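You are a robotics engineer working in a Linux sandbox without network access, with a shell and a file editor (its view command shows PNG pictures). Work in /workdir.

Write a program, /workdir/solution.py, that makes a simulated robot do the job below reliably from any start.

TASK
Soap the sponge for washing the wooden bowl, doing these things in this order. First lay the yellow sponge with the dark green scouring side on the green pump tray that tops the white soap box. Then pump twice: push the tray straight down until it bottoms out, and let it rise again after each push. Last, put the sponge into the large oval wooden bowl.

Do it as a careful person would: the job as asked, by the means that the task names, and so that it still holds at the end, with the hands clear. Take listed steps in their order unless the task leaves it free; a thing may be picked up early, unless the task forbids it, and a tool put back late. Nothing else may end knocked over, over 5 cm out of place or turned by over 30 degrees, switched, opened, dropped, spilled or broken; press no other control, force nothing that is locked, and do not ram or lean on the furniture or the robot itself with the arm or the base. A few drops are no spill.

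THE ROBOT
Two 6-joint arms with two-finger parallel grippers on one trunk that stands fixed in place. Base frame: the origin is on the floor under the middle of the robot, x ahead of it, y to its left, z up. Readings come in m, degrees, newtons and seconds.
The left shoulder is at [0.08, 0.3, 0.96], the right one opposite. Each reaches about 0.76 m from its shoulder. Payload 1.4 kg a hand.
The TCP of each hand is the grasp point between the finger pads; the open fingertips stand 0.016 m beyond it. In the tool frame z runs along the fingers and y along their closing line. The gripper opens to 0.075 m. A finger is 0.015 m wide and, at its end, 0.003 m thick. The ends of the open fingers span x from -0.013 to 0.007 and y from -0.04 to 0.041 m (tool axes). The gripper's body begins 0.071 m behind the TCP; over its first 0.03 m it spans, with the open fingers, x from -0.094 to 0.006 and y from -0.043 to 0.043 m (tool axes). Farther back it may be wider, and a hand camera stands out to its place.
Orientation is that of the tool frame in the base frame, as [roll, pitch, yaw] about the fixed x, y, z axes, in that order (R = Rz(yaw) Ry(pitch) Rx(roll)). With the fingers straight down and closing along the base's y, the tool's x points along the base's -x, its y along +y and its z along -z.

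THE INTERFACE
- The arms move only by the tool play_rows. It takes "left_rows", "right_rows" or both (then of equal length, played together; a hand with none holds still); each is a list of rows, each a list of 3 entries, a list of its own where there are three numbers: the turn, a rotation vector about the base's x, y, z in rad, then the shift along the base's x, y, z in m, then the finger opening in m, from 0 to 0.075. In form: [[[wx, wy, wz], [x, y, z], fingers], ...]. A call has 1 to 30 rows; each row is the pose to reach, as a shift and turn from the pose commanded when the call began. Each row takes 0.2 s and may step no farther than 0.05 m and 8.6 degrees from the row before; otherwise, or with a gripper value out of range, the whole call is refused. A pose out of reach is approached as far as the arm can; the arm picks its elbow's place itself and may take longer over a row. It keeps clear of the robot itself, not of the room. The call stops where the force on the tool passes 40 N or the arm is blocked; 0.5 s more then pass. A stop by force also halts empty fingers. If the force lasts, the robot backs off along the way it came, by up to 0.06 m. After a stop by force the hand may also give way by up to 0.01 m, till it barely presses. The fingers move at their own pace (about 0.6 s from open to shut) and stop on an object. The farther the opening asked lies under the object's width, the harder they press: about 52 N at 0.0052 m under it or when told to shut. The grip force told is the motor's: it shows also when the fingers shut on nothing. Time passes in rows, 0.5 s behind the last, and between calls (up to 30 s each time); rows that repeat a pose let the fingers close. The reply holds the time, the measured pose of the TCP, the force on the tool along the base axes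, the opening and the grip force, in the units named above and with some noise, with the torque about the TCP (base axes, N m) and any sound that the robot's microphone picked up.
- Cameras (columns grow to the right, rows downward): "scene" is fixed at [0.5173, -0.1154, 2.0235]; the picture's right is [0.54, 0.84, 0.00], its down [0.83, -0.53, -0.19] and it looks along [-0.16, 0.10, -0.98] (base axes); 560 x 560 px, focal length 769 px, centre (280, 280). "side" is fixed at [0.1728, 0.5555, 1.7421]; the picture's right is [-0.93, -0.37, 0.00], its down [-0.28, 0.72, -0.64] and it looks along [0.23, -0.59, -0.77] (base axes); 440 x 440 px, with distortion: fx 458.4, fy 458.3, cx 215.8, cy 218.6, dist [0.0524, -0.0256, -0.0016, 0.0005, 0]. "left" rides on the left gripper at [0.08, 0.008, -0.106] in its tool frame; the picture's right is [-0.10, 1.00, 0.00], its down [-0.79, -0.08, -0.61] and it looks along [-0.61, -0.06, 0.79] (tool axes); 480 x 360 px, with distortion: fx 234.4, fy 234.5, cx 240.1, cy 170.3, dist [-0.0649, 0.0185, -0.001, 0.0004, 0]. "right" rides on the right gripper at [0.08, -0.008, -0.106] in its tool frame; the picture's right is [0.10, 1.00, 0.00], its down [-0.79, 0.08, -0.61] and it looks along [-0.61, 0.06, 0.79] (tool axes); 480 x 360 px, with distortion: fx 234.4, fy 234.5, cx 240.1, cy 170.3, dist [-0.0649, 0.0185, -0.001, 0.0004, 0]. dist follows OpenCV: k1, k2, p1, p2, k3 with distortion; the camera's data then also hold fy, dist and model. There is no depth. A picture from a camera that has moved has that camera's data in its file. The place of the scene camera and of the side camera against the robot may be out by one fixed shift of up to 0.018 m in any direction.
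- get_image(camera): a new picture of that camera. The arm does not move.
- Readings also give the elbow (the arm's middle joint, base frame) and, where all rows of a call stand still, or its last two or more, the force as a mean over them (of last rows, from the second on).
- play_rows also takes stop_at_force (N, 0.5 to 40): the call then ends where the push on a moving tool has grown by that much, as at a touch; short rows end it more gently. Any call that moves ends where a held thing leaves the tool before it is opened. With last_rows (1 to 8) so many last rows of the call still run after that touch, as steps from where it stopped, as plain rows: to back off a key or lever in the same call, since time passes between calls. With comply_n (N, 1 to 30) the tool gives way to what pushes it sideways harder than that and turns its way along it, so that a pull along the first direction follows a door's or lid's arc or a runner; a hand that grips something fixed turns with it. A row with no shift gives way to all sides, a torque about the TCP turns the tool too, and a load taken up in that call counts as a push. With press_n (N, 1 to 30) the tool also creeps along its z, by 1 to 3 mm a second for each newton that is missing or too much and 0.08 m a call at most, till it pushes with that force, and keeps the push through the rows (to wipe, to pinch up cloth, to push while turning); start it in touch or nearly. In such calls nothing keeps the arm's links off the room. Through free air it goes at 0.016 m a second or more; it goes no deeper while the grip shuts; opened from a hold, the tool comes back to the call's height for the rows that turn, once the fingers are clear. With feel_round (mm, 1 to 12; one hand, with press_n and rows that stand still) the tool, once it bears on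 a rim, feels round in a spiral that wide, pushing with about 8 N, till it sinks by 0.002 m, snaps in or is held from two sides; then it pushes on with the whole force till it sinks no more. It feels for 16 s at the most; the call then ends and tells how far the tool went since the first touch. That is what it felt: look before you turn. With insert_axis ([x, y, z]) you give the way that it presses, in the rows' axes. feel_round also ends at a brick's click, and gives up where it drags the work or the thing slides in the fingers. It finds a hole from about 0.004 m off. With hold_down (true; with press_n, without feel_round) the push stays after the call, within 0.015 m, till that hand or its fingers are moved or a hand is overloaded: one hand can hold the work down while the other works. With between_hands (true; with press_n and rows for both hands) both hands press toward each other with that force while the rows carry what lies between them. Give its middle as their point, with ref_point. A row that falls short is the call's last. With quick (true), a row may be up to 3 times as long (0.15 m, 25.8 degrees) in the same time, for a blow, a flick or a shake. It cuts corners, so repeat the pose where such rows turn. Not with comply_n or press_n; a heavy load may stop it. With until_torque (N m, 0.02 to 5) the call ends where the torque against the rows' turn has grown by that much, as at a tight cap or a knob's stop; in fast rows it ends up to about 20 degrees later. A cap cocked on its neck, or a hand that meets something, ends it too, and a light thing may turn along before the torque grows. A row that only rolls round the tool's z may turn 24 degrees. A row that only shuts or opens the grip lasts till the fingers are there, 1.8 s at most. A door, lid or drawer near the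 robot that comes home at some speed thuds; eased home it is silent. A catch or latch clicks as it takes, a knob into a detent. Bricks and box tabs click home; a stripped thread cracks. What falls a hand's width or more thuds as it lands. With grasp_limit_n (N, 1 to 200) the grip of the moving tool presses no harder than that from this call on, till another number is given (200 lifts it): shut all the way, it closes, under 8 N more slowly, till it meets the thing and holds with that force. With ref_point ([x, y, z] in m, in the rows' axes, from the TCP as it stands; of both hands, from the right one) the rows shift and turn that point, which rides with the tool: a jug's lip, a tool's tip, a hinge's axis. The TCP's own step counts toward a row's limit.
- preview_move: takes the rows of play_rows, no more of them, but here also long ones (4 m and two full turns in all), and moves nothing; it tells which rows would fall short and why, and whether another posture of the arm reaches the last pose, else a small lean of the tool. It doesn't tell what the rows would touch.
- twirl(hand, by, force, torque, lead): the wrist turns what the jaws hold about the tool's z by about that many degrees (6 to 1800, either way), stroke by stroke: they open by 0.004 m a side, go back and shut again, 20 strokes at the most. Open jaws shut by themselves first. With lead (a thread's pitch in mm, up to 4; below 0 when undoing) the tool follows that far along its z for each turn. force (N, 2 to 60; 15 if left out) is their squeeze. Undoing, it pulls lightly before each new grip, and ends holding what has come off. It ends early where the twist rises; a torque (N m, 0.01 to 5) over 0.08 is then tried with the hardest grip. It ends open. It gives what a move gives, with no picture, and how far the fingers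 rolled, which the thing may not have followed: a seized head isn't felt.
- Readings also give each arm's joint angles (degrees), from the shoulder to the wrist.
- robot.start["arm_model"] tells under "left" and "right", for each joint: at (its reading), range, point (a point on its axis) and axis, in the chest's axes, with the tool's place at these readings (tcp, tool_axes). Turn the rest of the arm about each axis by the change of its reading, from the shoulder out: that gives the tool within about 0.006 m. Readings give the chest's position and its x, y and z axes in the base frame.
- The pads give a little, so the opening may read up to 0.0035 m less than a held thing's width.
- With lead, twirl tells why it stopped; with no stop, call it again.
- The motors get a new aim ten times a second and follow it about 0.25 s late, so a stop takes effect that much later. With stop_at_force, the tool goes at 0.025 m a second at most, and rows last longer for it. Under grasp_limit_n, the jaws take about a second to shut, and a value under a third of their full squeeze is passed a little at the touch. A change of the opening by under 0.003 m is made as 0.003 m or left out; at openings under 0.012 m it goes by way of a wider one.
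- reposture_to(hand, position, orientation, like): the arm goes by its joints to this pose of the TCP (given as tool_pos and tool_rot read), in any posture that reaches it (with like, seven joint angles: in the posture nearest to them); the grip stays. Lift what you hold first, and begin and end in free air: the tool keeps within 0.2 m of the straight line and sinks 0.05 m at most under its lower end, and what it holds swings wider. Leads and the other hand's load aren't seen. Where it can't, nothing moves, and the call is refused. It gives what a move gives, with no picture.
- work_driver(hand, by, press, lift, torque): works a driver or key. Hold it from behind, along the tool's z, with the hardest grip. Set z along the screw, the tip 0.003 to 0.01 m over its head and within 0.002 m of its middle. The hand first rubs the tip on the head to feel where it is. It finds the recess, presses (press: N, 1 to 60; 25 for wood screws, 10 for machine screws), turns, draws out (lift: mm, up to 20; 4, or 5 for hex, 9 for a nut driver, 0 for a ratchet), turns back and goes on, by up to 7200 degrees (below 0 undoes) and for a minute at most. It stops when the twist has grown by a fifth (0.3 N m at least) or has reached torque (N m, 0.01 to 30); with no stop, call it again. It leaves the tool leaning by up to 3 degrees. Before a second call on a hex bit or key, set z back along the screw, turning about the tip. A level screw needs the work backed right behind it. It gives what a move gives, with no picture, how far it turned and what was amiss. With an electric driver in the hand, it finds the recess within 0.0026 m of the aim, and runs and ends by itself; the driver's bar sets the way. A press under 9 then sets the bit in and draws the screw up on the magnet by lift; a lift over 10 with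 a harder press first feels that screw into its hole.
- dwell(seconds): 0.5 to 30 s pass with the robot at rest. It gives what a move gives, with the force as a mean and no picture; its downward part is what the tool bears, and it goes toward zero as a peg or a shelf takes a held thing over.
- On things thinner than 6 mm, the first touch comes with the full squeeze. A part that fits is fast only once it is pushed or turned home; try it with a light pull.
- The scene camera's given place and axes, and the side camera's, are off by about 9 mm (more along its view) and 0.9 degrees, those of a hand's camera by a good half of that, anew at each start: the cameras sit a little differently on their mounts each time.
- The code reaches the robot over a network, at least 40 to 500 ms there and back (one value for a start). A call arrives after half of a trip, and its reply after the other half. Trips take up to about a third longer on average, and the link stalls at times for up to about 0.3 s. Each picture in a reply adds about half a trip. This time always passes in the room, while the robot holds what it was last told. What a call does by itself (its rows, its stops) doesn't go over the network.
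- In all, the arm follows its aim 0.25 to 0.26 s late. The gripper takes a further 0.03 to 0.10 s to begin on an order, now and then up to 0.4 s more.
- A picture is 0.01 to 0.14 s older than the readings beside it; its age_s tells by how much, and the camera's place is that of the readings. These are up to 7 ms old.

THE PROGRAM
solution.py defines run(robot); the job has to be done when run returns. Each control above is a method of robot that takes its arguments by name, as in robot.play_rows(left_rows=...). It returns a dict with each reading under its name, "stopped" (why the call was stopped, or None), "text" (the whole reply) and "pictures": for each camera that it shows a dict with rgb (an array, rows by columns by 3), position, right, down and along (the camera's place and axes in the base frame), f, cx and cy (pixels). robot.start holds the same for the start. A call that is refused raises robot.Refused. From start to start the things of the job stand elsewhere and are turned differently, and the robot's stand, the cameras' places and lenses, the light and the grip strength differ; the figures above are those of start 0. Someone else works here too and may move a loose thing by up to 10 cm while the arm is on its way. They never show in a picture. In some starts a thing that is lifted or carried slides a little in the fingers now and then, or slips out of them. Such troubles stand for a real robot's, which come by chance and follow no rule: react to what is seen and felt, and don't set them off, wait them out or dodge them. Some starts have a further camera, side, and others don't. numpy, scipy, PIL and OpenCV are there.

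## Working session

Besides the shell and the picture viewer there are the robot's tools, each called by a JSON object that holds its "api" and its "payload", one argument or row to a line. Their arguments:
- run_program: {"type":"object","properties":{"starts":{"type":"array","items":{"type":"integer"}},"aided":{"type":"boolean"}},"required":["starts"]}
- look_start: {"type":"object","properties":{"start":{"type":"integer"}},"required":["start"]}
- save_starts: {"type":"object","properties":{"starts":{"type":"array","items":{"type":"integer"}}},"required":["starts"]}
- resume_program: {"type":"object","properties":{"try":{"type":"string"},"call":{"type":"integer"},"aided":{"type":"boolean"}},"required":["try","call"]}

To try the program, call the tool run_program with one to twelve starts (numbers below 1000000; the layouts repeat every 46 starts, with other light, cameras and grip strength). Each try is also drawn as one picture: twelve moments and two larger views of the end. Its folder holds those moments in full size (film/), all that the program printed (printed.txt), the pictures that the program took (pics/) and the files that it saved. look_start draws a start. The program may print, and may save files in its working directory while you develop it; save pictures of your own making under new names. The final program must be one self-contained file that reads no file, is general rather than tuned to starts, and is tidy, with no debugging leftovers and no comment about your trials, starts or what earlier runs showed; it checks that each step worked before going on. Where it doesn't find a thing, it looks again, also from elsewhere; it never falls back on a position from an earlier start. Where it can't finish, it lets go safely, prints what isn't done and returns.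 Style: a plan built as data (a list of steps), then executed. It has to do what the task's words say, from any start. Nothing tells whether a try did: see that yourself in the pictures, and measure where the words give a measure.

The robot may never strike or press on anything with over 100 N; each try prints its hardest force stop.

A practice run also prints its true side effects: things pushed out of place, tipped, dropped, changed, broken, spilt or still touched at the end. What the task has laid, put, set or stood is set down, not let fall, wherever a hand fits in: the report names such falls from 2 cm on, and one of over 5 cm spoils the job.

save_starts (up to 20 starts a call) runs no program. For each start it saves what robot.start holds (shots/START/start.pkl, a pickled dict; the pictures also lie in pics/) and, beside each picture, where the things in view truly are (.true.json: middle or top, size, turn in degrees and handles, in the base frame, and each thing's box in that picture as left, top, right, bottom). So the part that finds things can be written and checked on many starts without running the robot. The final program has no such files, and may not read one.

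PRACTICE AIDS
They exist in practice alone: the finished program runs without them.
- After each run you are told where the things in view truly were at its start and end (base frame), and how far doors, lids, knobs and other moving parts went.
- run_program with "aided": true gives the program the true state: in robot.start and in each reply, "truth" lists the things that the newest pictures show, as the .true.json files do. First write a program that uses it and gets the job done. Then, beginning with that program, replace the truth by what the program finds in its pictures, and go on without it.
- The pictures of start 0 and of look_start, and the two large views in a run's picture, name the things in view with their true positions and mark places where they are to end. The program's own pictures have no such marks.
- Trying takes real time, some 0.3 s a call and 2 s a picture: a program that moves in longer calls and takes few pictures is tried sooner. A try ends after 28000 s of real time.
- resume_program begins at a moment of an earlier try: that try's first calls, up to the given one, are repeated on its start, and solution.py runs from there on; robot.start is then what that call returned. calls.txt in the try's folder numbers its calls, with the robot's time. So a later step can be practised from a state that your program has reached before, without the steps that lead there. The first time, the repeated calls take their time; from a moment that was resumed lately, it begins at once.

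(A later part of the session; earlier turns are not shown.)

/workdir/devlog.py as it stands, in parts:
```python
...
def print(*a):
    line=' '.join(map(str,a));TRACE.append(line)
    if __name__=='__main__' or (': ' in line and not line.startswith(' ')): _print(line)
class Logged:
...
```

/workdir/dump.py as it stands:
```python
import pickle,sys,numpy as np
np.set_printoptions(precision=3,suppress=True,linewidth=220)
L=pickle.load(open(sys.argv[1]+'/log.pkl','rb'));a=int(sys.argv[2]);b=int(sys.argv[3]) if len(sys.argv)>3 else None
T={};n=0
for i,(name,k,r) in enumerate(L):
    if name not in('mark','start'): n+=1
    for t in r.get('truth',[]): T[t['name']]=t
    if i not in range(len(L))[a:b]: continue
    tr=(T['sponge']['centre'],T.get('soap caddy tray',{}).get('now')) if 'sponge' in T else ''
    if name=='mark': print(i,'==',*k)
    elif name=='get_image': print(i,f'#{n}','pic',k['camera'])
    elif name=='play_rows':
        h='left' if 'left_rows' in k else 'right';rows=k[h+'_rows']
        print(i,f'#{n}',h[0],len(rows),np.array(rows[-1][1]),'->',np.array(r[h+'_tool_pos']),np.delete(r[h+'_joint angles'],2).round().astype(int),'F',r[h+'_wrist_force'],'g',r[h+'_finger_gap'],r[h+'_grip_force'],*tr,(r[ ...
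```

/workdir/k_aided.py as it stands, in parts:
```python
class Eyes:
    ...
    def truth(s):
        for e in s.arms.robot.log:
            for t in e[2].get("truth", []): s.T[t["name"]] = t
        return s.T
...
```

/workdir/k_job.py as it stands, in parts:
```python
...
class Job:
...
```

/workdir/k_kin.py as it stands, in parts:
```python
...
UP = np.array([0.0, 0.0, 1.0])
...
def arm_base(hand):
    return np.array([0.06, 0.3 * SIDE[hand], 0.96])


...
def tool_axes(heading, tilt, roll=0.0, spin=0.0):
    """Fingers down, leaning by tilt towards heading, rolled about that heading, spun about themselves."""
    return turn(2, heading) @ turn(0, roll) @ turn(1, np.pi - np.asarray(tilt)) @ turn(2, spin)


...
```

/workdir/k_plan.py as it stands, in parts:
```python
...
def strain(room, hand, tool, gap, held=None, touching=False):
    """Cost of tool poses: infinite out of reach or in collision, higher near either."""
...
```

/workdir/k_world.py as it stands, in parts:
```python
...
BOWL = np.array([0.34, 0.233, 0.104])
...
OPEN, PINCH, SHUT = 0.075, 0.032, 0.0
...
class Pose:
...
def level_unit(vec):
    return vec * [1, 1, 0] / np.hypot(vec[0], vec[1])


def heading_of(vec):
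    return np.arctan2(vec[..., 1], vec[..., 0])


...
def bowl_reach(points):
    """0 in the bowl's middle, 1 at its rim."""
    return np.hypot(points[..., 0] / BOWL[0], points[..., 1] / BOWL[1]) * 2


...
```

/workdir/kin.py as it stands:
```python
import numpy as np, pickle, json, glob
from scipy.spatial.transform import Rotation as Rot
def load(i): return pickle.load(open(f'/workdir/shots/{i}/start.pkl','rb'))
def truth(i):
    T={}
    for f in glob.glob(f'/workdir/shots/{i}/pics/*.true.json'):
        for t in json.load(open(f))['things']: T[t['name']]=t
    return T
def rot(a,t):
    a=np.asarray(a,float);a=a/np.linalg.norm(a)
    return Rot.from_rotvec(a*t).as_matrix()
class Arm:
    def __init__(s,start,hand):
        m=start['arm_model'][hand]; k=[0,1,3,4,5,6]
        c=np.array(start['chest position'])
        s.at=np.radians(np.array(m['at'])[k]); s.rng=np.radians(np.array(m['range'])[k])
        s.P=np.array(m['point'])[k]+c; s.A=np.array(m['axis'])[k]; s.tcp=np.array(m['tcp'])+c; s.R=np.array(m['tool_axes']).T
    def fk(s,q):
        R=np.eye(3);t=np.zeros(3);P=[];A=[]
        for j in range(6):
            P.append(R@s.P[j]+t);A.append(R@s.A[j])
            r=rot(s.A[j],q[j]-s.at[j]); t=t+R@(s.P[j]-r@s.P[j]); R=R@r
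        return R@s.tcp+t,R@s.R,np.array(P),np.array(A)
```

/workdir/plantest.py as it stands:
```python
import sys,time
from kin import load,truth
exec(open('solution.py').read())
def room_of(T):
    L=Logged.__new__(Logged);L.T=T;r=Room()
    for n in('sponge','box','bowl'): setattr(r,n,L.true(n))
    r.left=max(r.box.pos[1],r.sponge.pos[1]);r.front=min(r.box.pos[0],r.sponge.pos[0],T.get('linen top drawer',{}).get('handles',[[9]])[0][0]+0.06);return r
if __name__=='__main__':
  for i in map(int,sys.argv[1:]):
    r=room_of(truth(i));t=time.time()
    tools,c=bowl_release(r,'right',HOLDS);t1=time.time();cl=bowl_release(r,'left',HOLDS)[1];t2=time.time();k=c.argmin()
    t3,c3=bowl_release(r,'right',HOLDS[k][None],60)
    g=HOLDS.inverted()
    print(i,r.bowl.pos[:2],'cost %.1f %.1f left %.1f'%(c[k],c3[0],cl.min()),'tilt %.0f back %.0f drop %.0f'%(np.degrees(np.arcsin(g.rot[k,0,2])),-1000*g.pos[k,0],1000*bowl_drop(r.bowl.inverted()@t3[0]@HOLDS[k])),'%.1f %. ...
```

View /workdir/view/a.png

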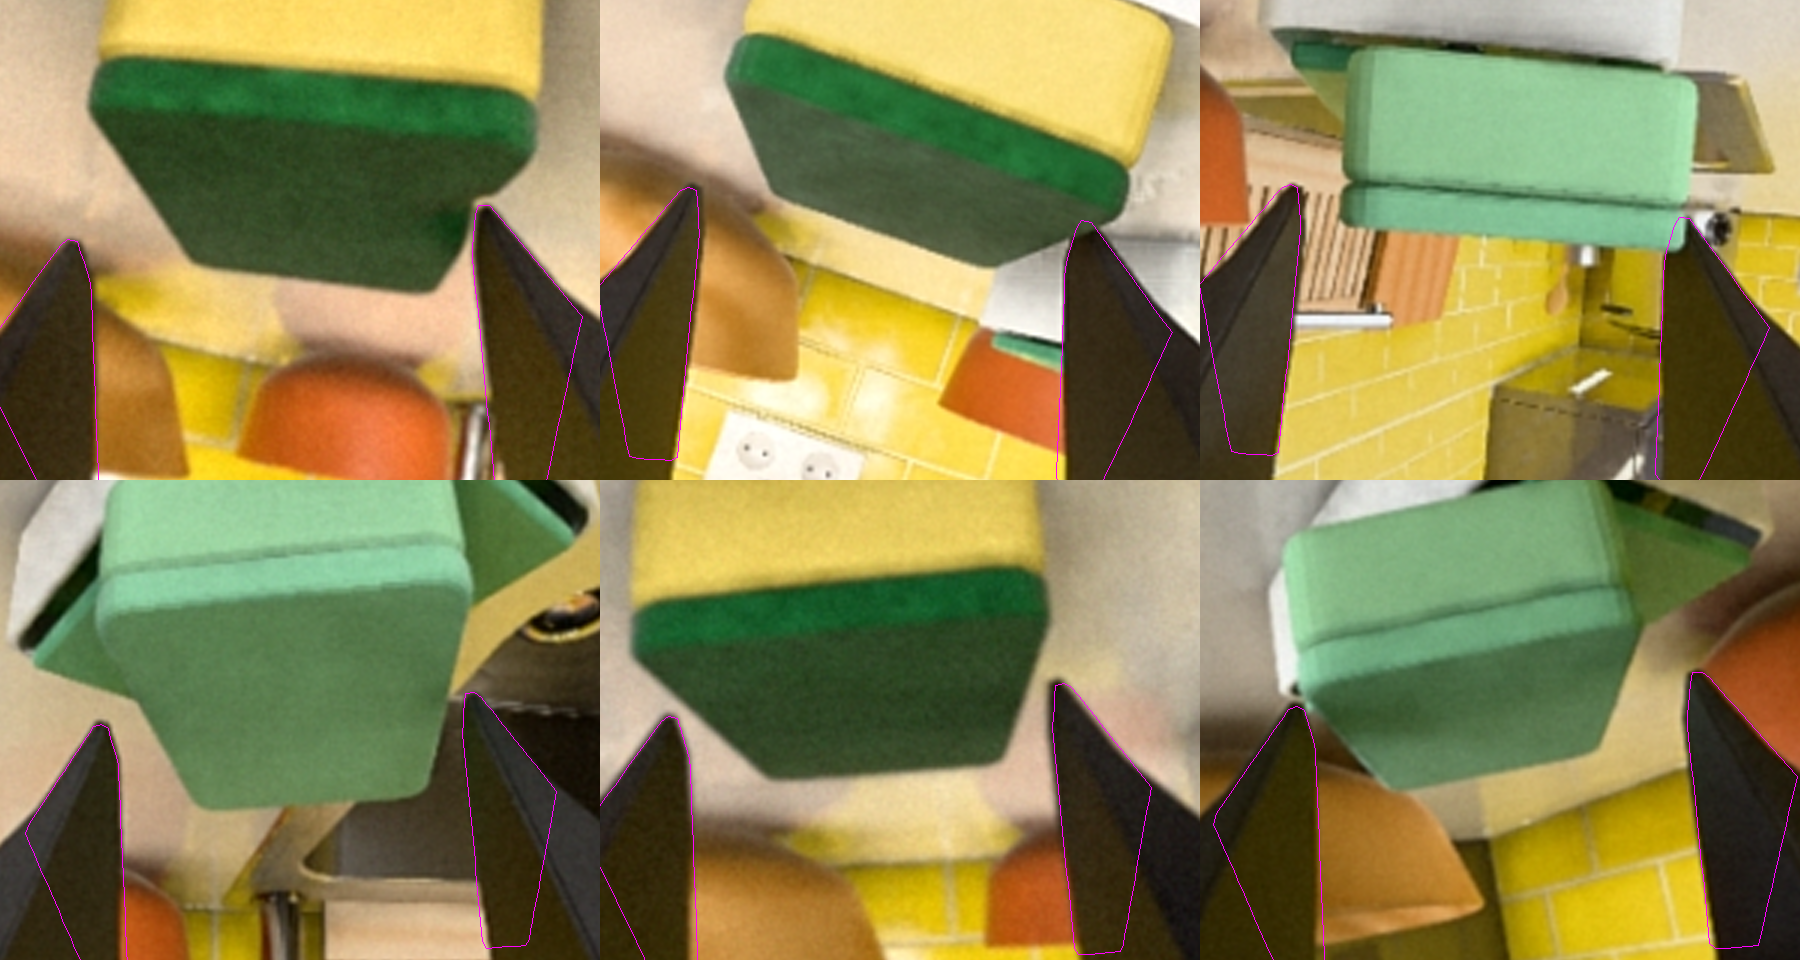

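```bash
cd /workdir && for s in 12 22 5 6 7 8 1 4 36; do echo "-- $s"; grep "^fetch" runs/013_start$s/trace.txt | tail -1; tail -12 runs/013_start$s/trace.txt | grep "lifted\|vantage\|saw bowl\|^bowl\|release\|in bowl"; done; python - <<'E'
import cv2,numpy as np
a=[cv2.imread(f'/workdir/runs/013_start{s}/film.png') for s in (7,)]
print(a[0].shape)
E
```

```text
-- 12
fetch right 20.1 40.0 0.026 relay right 27.3
  137 lifted r g11.0 31mm true-believed [  4 -12  -1] top 16 at [ 0.465 -0.066  0.957]
  141 vantage r g10.4 31mm true-believed [-2  2  5] top 52 at [ 0.519 -0.151  1.06 ]
  144 saw bowl 0.35/0.74/0.57 d[17  4  0] 1° mis z9 [-2 -1  0] S
bowl [19.1] drop 32 [12. 60. 33. 18. 20.  3.]
  152 saw bowl 0.22 d[25 10  1] -2° S
  154 release r g10.3 31mm true-believed [ 5 -1 -3] top 50 at [ 0.773 -0.212  0.983]
  in bowl right 29.7
-- 22
fetch right 19.4 40.0 -0.026 relay left 27.2
  92 lifted r g10.0 34mm true-believed [ 5 -4 -2] top 17 at [0.377 0.101 1.008]
  96 vantage r g10.1 34mm true-believed [1 0 1] top 51 at [ 0.497 -0.213  1.109]
  99 saw bowl 0.37/0.54 d[ 9 -4 -1] -3° mis z9 [ 1 -2  2] S
bowl [17.2] drop 29 [ 4. 58. 36. 18.  6.  2.]
  104 saw bowl 0.27 d[ -1 -12  -1] -4° S
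  106 release r g9.8 34mm true-believed [  5   4 -10] top 50 at [ 0.773 -0.272  0.974]
  in bowl right 30.9
-- 5
fetch right 15.9 20.0 -0.026 relay right 23.1
  110 lifted r g8.5 33mm true-believed [ 6  3 -2] top 18 at [ 0.423 -0.075  0.951]
  113 vantage r g8.0 33mm true-believed [  3   3 -11] top 47 at [ 0.433 -0.121  1.084]
  116 saw bowl 0.38/0.73/0.48 d[-4  6  1] 1° mis z8 [2 3 0] S
bowl [13.9] drop 29 [11. 56. 38. 26.  1.  5.]
  122 saw bowl 0.58 d[-10   1   1] 6° S
  124 release r g7.7 33mm true-believed [6 7 2] top 49 at [ 0.731 -0.161  0.971]
  in bowl right 23.1
-- 6
fetch right 18.8 40.0 -0.026 relay right 26.2
  122 lifted r g9.6 32mm true-believed [ 2  2 -2] top 17 at [ 0.465 -0.085  0.957]
  125 vantage r g9.4 32mm true-believed [6 8 8] top 50 at [ 0.451 -0.127  1.121]
  128 saw bowl 0.34/0.76/0.61 d[ -8 -17   0] -1° mis z3 [2 2 0] S
bowl [13.2] drop 29 [ 9. 56. 39. 25.  8.  8.]
  133 saw bowl 0.62/0.27 d[ -7 -12   1] -6° S
  135 release r g9.5 31mm true-believed [7 1 3] top 49 at [ 0.746 -0.204  0.974]
  in bowl right 0.0
  in bowl scene 7.5
-- 7
fetch right 20.5 42.0 0.026 relay left 24.1
  92 lifted r g7.2 33mm true-believed [ 3  9 -6] top 20 at [0.466 0.097 1.001]
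  95 vantage r g5.3 32mm true-believed [ 3  3 -1] top 51 at [ 0.517 -0.128  1.048]
  98 saw bowl 0.81/0.60/0.59 d[-9  0  0] 1° mis z7 [ 3  1 -3] S
bowl [14.1] drop 30 [13. 56. 36. 27.  7.  7.]
  103 saw bowl 0.54/0.49 d[-11  11   0] -1° S
  105 release r g5.9 32mm true-believed [ 6 -4  1] top 48 at [ 0.742 -0.159  0.97 ]
  in bowl right 19.5
-- 8
fetch right 15.5 60.0 -0.026 relay right 23.6
  131 lifted r g10.6 32mm true-believed [ 4  3 -4] top 19 at [0.516 0.045 0.997]
  133 vantage r g9.7 32mm true-believed [ 5  1 -2] top 29 at [ 0.518 -0.216  1.151]
  136 saw bowl 0.78/0.61/0.60 d[ 2 -6  1] 1° mis z14 [1 1 0] S
bowl [11.9] drop 26 [ 8. 61. 36. 26.  1. 88.]
  143 saw bowl 0.57/0.50 d[1 1 1] -0° S
  145 release r g9.6 32mm true-believed [7 0 3] top 38 at [ 0.779 -0.168  0.968]
  in bowl right 44.3
-- 1
fetch right 15.2 60.0 -0.0 relay left 20.7
  100 lifted r g9.3 32mm true-believed [ 8  4 -1] top 20 at [0.543 0.162 1.007]
  102 vantage r g9.3 32mm true-believed [5 2 3] top 30 at [ 0.484 -0.21   1.145]
  105 saw bowl 0.72/0.59/0.39 d[-7  5  1] -0° mis z8 [ 0  0 -2] S
bowl [6.8] drop 10 [13. 57. 30. 47.  3. -3.]
  111 saw bowl 0.60/0.51 d[-14  11   1] -2° S
  113 release r g9.2 32mm true-believed [ 8 -1 -3] top 27 at [ 0.675 -0.173  0.967]
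  in bowl right 7.6
-- 4
fetch right 1.4 50.0 0.0 relay left 7.5
  97 lifted r g11.5 34mm true-believed [ 9 -7 -2] top 19 at [0.469 0.122 1.021]
  99 vantage r g11.6 34mm true-believed [3 0 3] top 26 at [ 0.467 -0.211  1.154]
  102 saw bowl 0.80/0.71/0.66 d[-1  6  0] -0° mis z10 [ 2 -3 -1] S
bowl [0.6] drop 6 [13. 50. 43. 47.  2.  8.]
  107 saw bowl 0.60/0.53 d[-6 -2 -1] 2° S
  109 release r g11.4 34mm true-believed [ 4 -1 -5] top 26 at [ 0.637 -0.167  0.947]
  in bowl right 19.2
-- 36
fetch right 10.8 51.0 -0.0 relay left 18.0
  131 lifted r g9.2 32mm true-believed [ 8 -2  1] top 21 at [0.545 0.115 0.971]
  134 vantage r g9.1 32mm true-believed [2 3 3] top 33 at [ 0.531 -0.162  1.094]
  137 saw bowl 0.71/0.52/0.50 d[ 1  0 -2] -1° mis z2 [-2 -3  1] S
bowl [1.] drop 6 [ 19.  51.  44.  41.  -5. -20.]
  144 saw bowl 0.39/0.34 d[ 8 -1 -1] -1° S
  146 release r g9.5 32mm true-believed [-1  3 -6] top 31 at [ 0.641 -0.095  0.951]
  in bowl right 15.3
(1000, 1280, 3)
```

View /workdir/runs/013_start12/film.png

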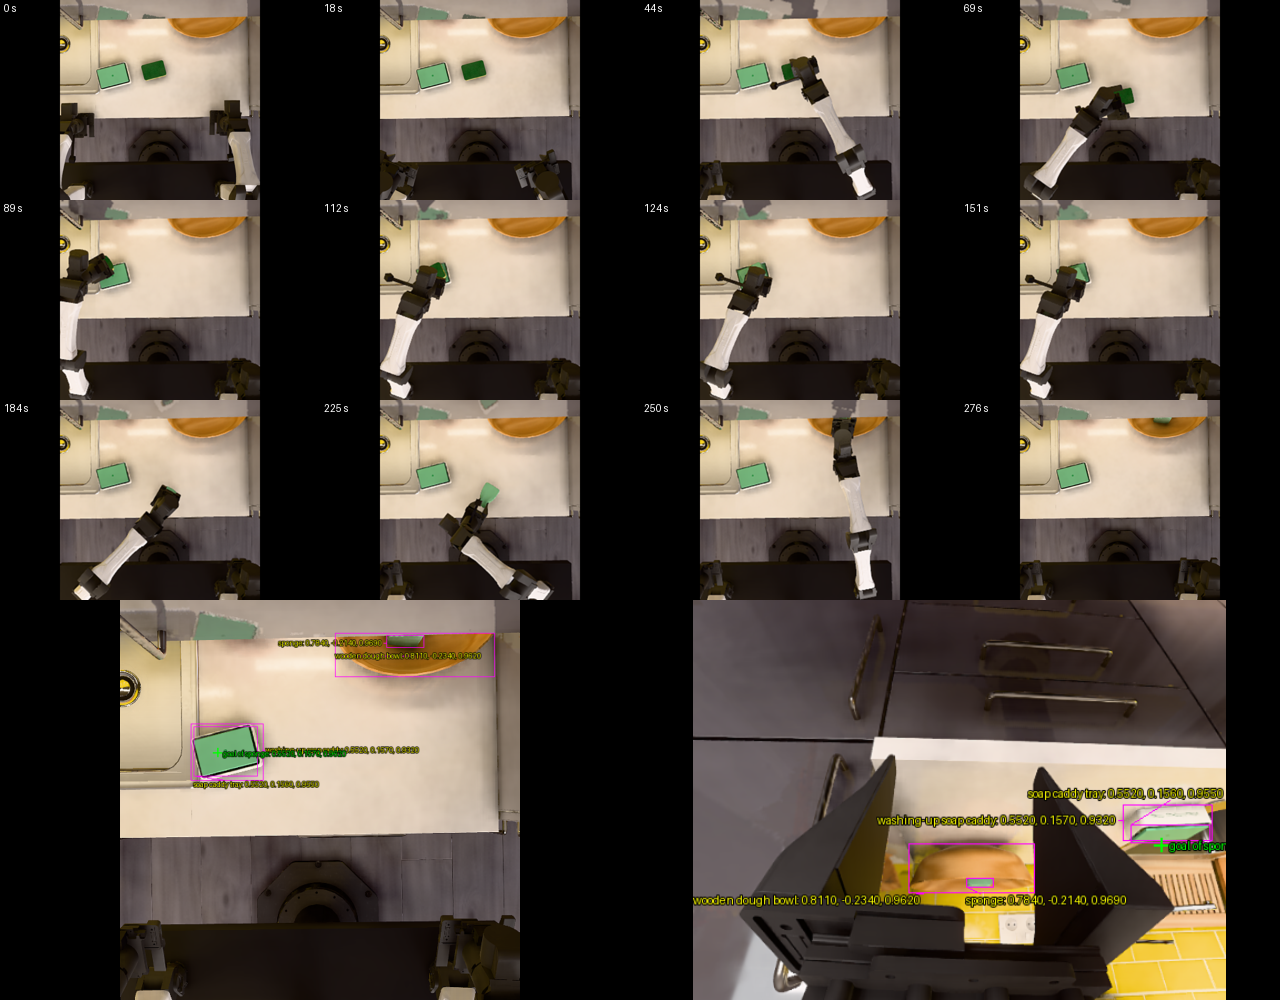

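```bash
cd /workdir && python dump.py runs/013_start7 90 113 | cut -c1-200; python dump.py runs/013_start7 36 46 | cut -c1-200; python dump.py runs/013_start6 135 141 | cut -c1-200; python dump.py runs/013_start12 154 160 | cut -c1-200
```

```text
90 #85 pic right
91 #86 r 5 [0.   0.   0.04] -> [0.439 0.089 1.025] [  58   32   70   47  120 -115] F [-1.3, -4.0, -1.8] g 0.0328 7.2 [0.466, 0.097, 1.001] -0.0 
92 #87 pic right
93 #88 r 30 [ 0.046 -0.209  0.054] -> [ 0.484 -0.12   1.075] [24 33 41 77 89 -8] F [6.2, 3.1, 4.7] g 0.0325 5.8 [0.491, -0.119, 1.04] -0.0 
94 #89 r 8 [ 0.026 -0.015  0.002] -> [ 0.51  -0.135  1.083] [17 32 44 70 81  0] F [3.8, 2.1, 2.9] g 0.0325 5.3 [0.517, -0.128, 1.048] -0.0 
95 #90 pic right
96 #91 pic right
97 #92 pic scene
98 #93 pic side
100 #95 r 29 [ 0.209 -0.027 -0.084] -> [ 0.717 -0.161  1.01 ] [13 54 38 26 97  6] F [5.1, 0.9, 3.0] g 0.0325 5.4 [0.74, -0.159, 0.981] -0.0 
101 #96 r 3 [ 0.002 -0.    -0.011] -> [ 0.72  -0.16   0.998] [13 56 36 26 97  7] F [3.8, 3.1, 2.2] g 0.0325 5.9 [0.742, -0.159, 0.97] -0.0 
102 #97 pic scene
103 #98 pic side
105 #100 pic right
106 #101 r 5 [0. 0. 0.] -> [ 0.72  -0.16   0.994] [13 56 37 26 97  7] F [0.8, 1.1, 1.5] g 0.075 0.0 [0.743, -0.158, 0.969] -0.0 
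107 #102 r 27 [-0.21   0.025  0.089] -> [ 0.512 -0.134  1.082] [17 32 44 70 81  0] F [5.2, 1.5, 4.1] g 0.075 0.1 [0.759, -0.193, 0.955] -0.0 
108 #103 r 30 [-0.043 -0.094  0.023] -> [ 0.497 -0.206  1.101] [12 36 28 87 90  2] F [5.8, 1.7, 3.3] g 0.075 0.0 [0.759, -0.193, 0.955] -0.0 
109 #104 r 3 [-0.01  -0.007 -0.001] -> [ 0.486 -0.213  1.097] [11 34 32 87 89  2] F [-1.6, 0.9, -2.2] g 0.075 0.1 [0.759, -0.193, 0.955] -0.0 
110 #105 r 8 [-0.027 -0.021  0.006] -> [ 0.483 -0.214  1.1  ] [11 34 32 88 90  2] F [-5.6, -1.1, -4.7] g 0.075 0.0 [0.759, -0.193, 0.955] -0.0 
111 #106 r 7 [-0.024 -0.021  0.003] -> [ 0.48  -0.217  1.097] [11 32 35 87 89  2] F [5.8, 0.8, 4.1] g 0.075 0.1 [0.759, -0.193, 0.955] -0.0 
112 #107 pic right
36 #34 l 22 [0.014 0.032 0.009] -> [0.452 0.093 1.029] [ 31  20  72  57 103  19] F [-3.8, 3.1, -2.6] g 0.0333 8.4 [0.455, 0.096, 1.01] -0.0 
37 #35 l 5 [ 0.012 -0.006 -0.032] -> [0.463 0.087 1.002] [ 31  23  74  53 103  19] F [-0.2, 1.2, 1.3] g 0.0333 8.4 [0.465, 0.09, 0.983] -0.0 
38 #36 l 2 [ 0.001  0.    -0.005] -> [0.463 0.087 0.997] [ 31  23  76  52 104  19] F [-0.9, 0.5, 1.6] g 0.0333 8.4 [0.466, 0.09, 0.978] -0.0 
39 #37 pic left
41 #39 pic left
42 #40 l 5 [0. 0. 0.] -> [0.464 0.088 0.993] [ 31  23  77  51 103  19] F [0.2, -0.3, 0.4] g 0.075 0.0 [0.466, 0.09, 0.973] -0.0 
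43 #41 l 6 [-0.017  0.002  0.057] -> [0.449 0.089 1.042] [ 32  23  65  64 104  20] F [-2.7, 3.8, -4.3] g 0.075 0.0 [0.466, 0.09, 0.973] -0.0 
44 #42 pic left
135 #130 pic right
136 #131 r 5 [0. 0. 0.] -> [ 0.728 -0.206  0.994] [10 56 38 25 98  8] F [1.9, 0.3, 1.3] g 0.0746 0.3 [0.749, -0.198, 0.972] -0.0 
137 #132 r 24 [-0.284  0.072  0.156] -> [ 0.443 -0.134  1.145] [23 15 54 71 88 -6] F [-4.8, -1.0, -4.6] g 0.0746 0.1 [0.746, -0.193, 0.971] -0.0 
138 #133 r 30 [ 0.053 -0.035 -0.06 ] -> [ 0.496 -0.169  1.082] [14 40 27 88 82 -7] F [5.1, 1.6, 2.6] g 0.0746 0.1 [0.746, -0.193, 0.971] -0.0 
139 #134 r 9 [-0.042 -0.051  0.014] -> [ 0.494 -0.176  1.076] [14 39 30 87 83 -6] F [0.1, 0.4, -1.5] g 0.0746 0.1 [0.746, -0.193, 0.971] -0.0 
140 #135 r 13 [-0.039 -0.045  0.024] -> [ 0.485 -0.186  1.08 ] [13 37 32 88 84 -5] F [6.1, 1.7, 3.7] g 0.0746 0.1 [0.746, -0.193, 0.971] -0.0 
154 #149 pic right
155 #150 r 5 [0. 0. 0.] -> [ 0.752 -0.207  1.016] [ 12  60  32  19 110   3] F [-5.4, -0.5, -0.8] g 0.075 0.1 [0.784, -0.214, 0.969] -0.0 
156 #151 r 16 [-0.229  0.049  0.077] -> [ 0.526 -0.161  1.087] [12 31 46 67 76  3] F [-6.4, -1.7, -7.1] g 0.075 0.1 [0.784, -0.214, 0.969] -0.0 
157 #152 r 30 [-0.032 -0.092  0.001] -> [ 0.514 -0.238  1.093] [ 9 40 24 88 95  2] F [5.4, 1.4, 2.6] g 0.075 0.1 [0.784, -0.214, 0.969] -0.0 
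158 #153 r 3 [-0.01  -0.006 -0.002] -> [ 0.501 -0.244  1.094] [ 9 36 30 87 94  2] F [6.0, 2.3, 5.4] g 0.075 0.1 [0.784, -0.214, 0.969] -0.0 
159 #154 r 5 [-0.017 -0.015 -0.008] -> [ 0.5   -0.245  1.093] [ 8 36 30 87 94  2] F [3.3, 0.9, 3.1] g 0.075 0.0 [0.784, -0.214, 0.969] -0.0 
```

```bash
cd /workdir && cat > t.py <<'E'
exec(open('solution.py').read())
for s,i in((7,107),(6,137),(12,156),(22,108),(5,126),(8,147),(1,115),(4,111),(36,148)):
    L=pickle.load(open(f'runs/013_start{s}/log.pkl','rb'))
    R=Rotation.from_euler('xyz',L[i-1][2]['right_tool_rot'],degrees=True).as_matrix()
    rows=L[i][1]['right_rows'];P=np.array([r[1] for r in rows]);n=np.linalg.norm(P,axis=1)
    print(s,'up in tool',R[2].round(2),[ (1000*np.array([np.interp(d,n,c) for c in (P@R).T])).round().astype(int).tolist() for d in (0.015,0.03,0.05,0.08)])
E
python t.py
```

```text
7 up in tool [-0.87  0.05 -0.49] [[-9, 10, -6], [-18, 20, -12], [-30, 34, -21], [-47, 54, -36]]
6 up in tool [-0.87  0.06 -0.49] [[-8, 10, -7], [-16, 21, -14], [-27, 35, -24], [-39, 57, -40]]
12 up in tool [-0.94 -0.07 -0.34] [[-14, -1, -5], [-26, 0, -15], [-34, 6, -36], [-35, 14, -70]]
22 up in tool [-0.93 -0.01 -0.36] [[-13, 3, -7], [-24, 5, -17], [-38, 7, -31], [-57, 9, -55]]
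5 up in tool [-0.88  0.08 -0.47] [[-11, 5, -10], [-21, 9, -20], [-30, 16, -37], [-34, 30, -66]]
8 up in tool [-0.04  0.84 -0.54] [[7, 11, -7], [13, 22, -15], [22, 37, -26], [35, 57, -44]]
1 up in tool [-0.73 -0.08 -0.68] [[-9, 5, -11], [-18, 10, -22], [-30, 16, -37], [-44, 26, -62]]
4 up in tool [-0.62  0.06 -0.78] [[-7, 8, -11], [-13, 16, -22], [-20, 27, -37], [-28, 43, -61]]
36 up in tool [-0.69 -0.18 -0.7 ] [[-10, 6, -9], [-20, 13, -18], [-33, 22, -31], [-50, 36, -50]]
```

```bash
cd /workdir && cat > t.py <<'E'
exec(open('plantest.py').read().split("if __name__")[0])
st=load(0);job=Job(Logged(type('R',(),{'start':st,'Refused':Exception})()));mount=job.eyes.mount['right']
rng=np.random.default_rng(0)
for i in (12,6,1,4,22,36):
    r=room_of(truth(i));out=level_unit(r.bowl.pos-arm_base('right'));rim=r.bowl.pos-out/bowl_reach(out@r.bowl.rot)+BOWL[2]*UP
    target=rim+0.06*out-0.06*UP
    o=[]
    for spin in(0,45,90,-90):
        n=40000;pos=rim+rng.uniform([-.25,-.2,0],[.1,.2,.35],(n,3));tilt=rng.uniform(0,1.5,n)
        tools=Pose(pos,tool_axes(heading_of(pos-arm_base('right'))+rng.uniform(-.6,.6,n),tilt,0.0,np.radians(spin)+0*tilt))
        cam=tools@mount;ray=target-cam.pos;ray/=np.linalg.norm(ray,axis=1,keepdims=True);loc=np.einsum('ni,nij->nj',ray,cam.rot)
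        ok=np.all(np.abs(loc[:,:2])<[0.8,0.55]*loc[:,2:],1)&(loc[:,1]<0.0)&(strain(r,'right',tools,OPEN)<0.8)
        k=np.argmin(np.where(ok,ray[:,2],9));o.append('spin %d: el %.0f tilt %.0f d %s'%(spin,np.degrees(np.arcsin(-ray[k,2])),np.degrees(tilt[k]),(pos[k]-rim).round(2)))
    print(i,*o,sep=' | ')
E
OMP_NUM_THREADS=1 python t.py
```

```text
Traceback (most recent call last):
  File "/workdir/t.py", line 14, in <module>
    print(i,*o,sep=' | ')
    ~~~~~^^^^^^^^^^^^^^^^
TypeError: print() got an unexpected keyword argument 'sep'
```

```bash
cd /workdir && sed -i "s/print(i,\*o,sep=' | ')/print(i,' | '.join(o))/" t.py && OMP_NUM_THREADS=1 python t.py
```

```text
12 spin 0: el 31 tilt 50 d [-0.21 -0.    0.17] | spin 45: el 35 tilt 63 d [-0.21  0.07  0.23] | spin 90: el 53 tilt 69 d [ 0.01 -0.    0.14] | spin -90: el 58 tilt 59 d [-0.01  0.02  0.11]
6 spin 0: el 33 tilt 43 d [-0.15  0.01  0.13] | spin 45: el 37 tilt 53 d [-0.13  0.05  0.17] | spin 90: el 55 tilt 63 d [-0.01  0.01  0.16] | spin -90: el 59 tilt 61 d [-0.    0.04  0.12]
1 spin 0: el 35 tilt 44 d [-0.15 -0.02  0.15] | spin 45: el 40 tilt 53 d [-0.04  0.06  0.13] | spin 90: el 57 tilt 60 d [-0.04  0.02  0.21] | spin -90: el 71 tilt 54 d [0.08 0.05 0.07]
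4 spin 0: el 39 tilt 37 d [-0.06 -0.01  0.1 ] | spin 45: el 45 tilt 40 d [-0.01  0.02  0.09] | spin 90: el 68 tilt 43 d [ 0.06 -0.03  0.05] | spin -90: el 81 tilt 40 d [0.07 0.09 0.03]
22 spin 0: el 31 tilt 49 d [-0.23 -0.01  0.18] | spin 45: el 35 tilt 62 d [-0.22  0.13  0.25] | spin 90: el 54 tilt 63 d [-0.01 -0.01  0.13] | spin -90: el 60 tilt 63 d [0.04 0.06 0.06]
36 spin 0: el 39 tilt 41 d [-0.08 -0.07  0.14] | spin 45: el 44 tilt 39 d [0.02 0.01 0.05] | spin 90: el 63 tilt 57 d [0.04 0.02 0.16] | spin -90: el 74 tilt 47 d [0.06 0.09 0.03]
```

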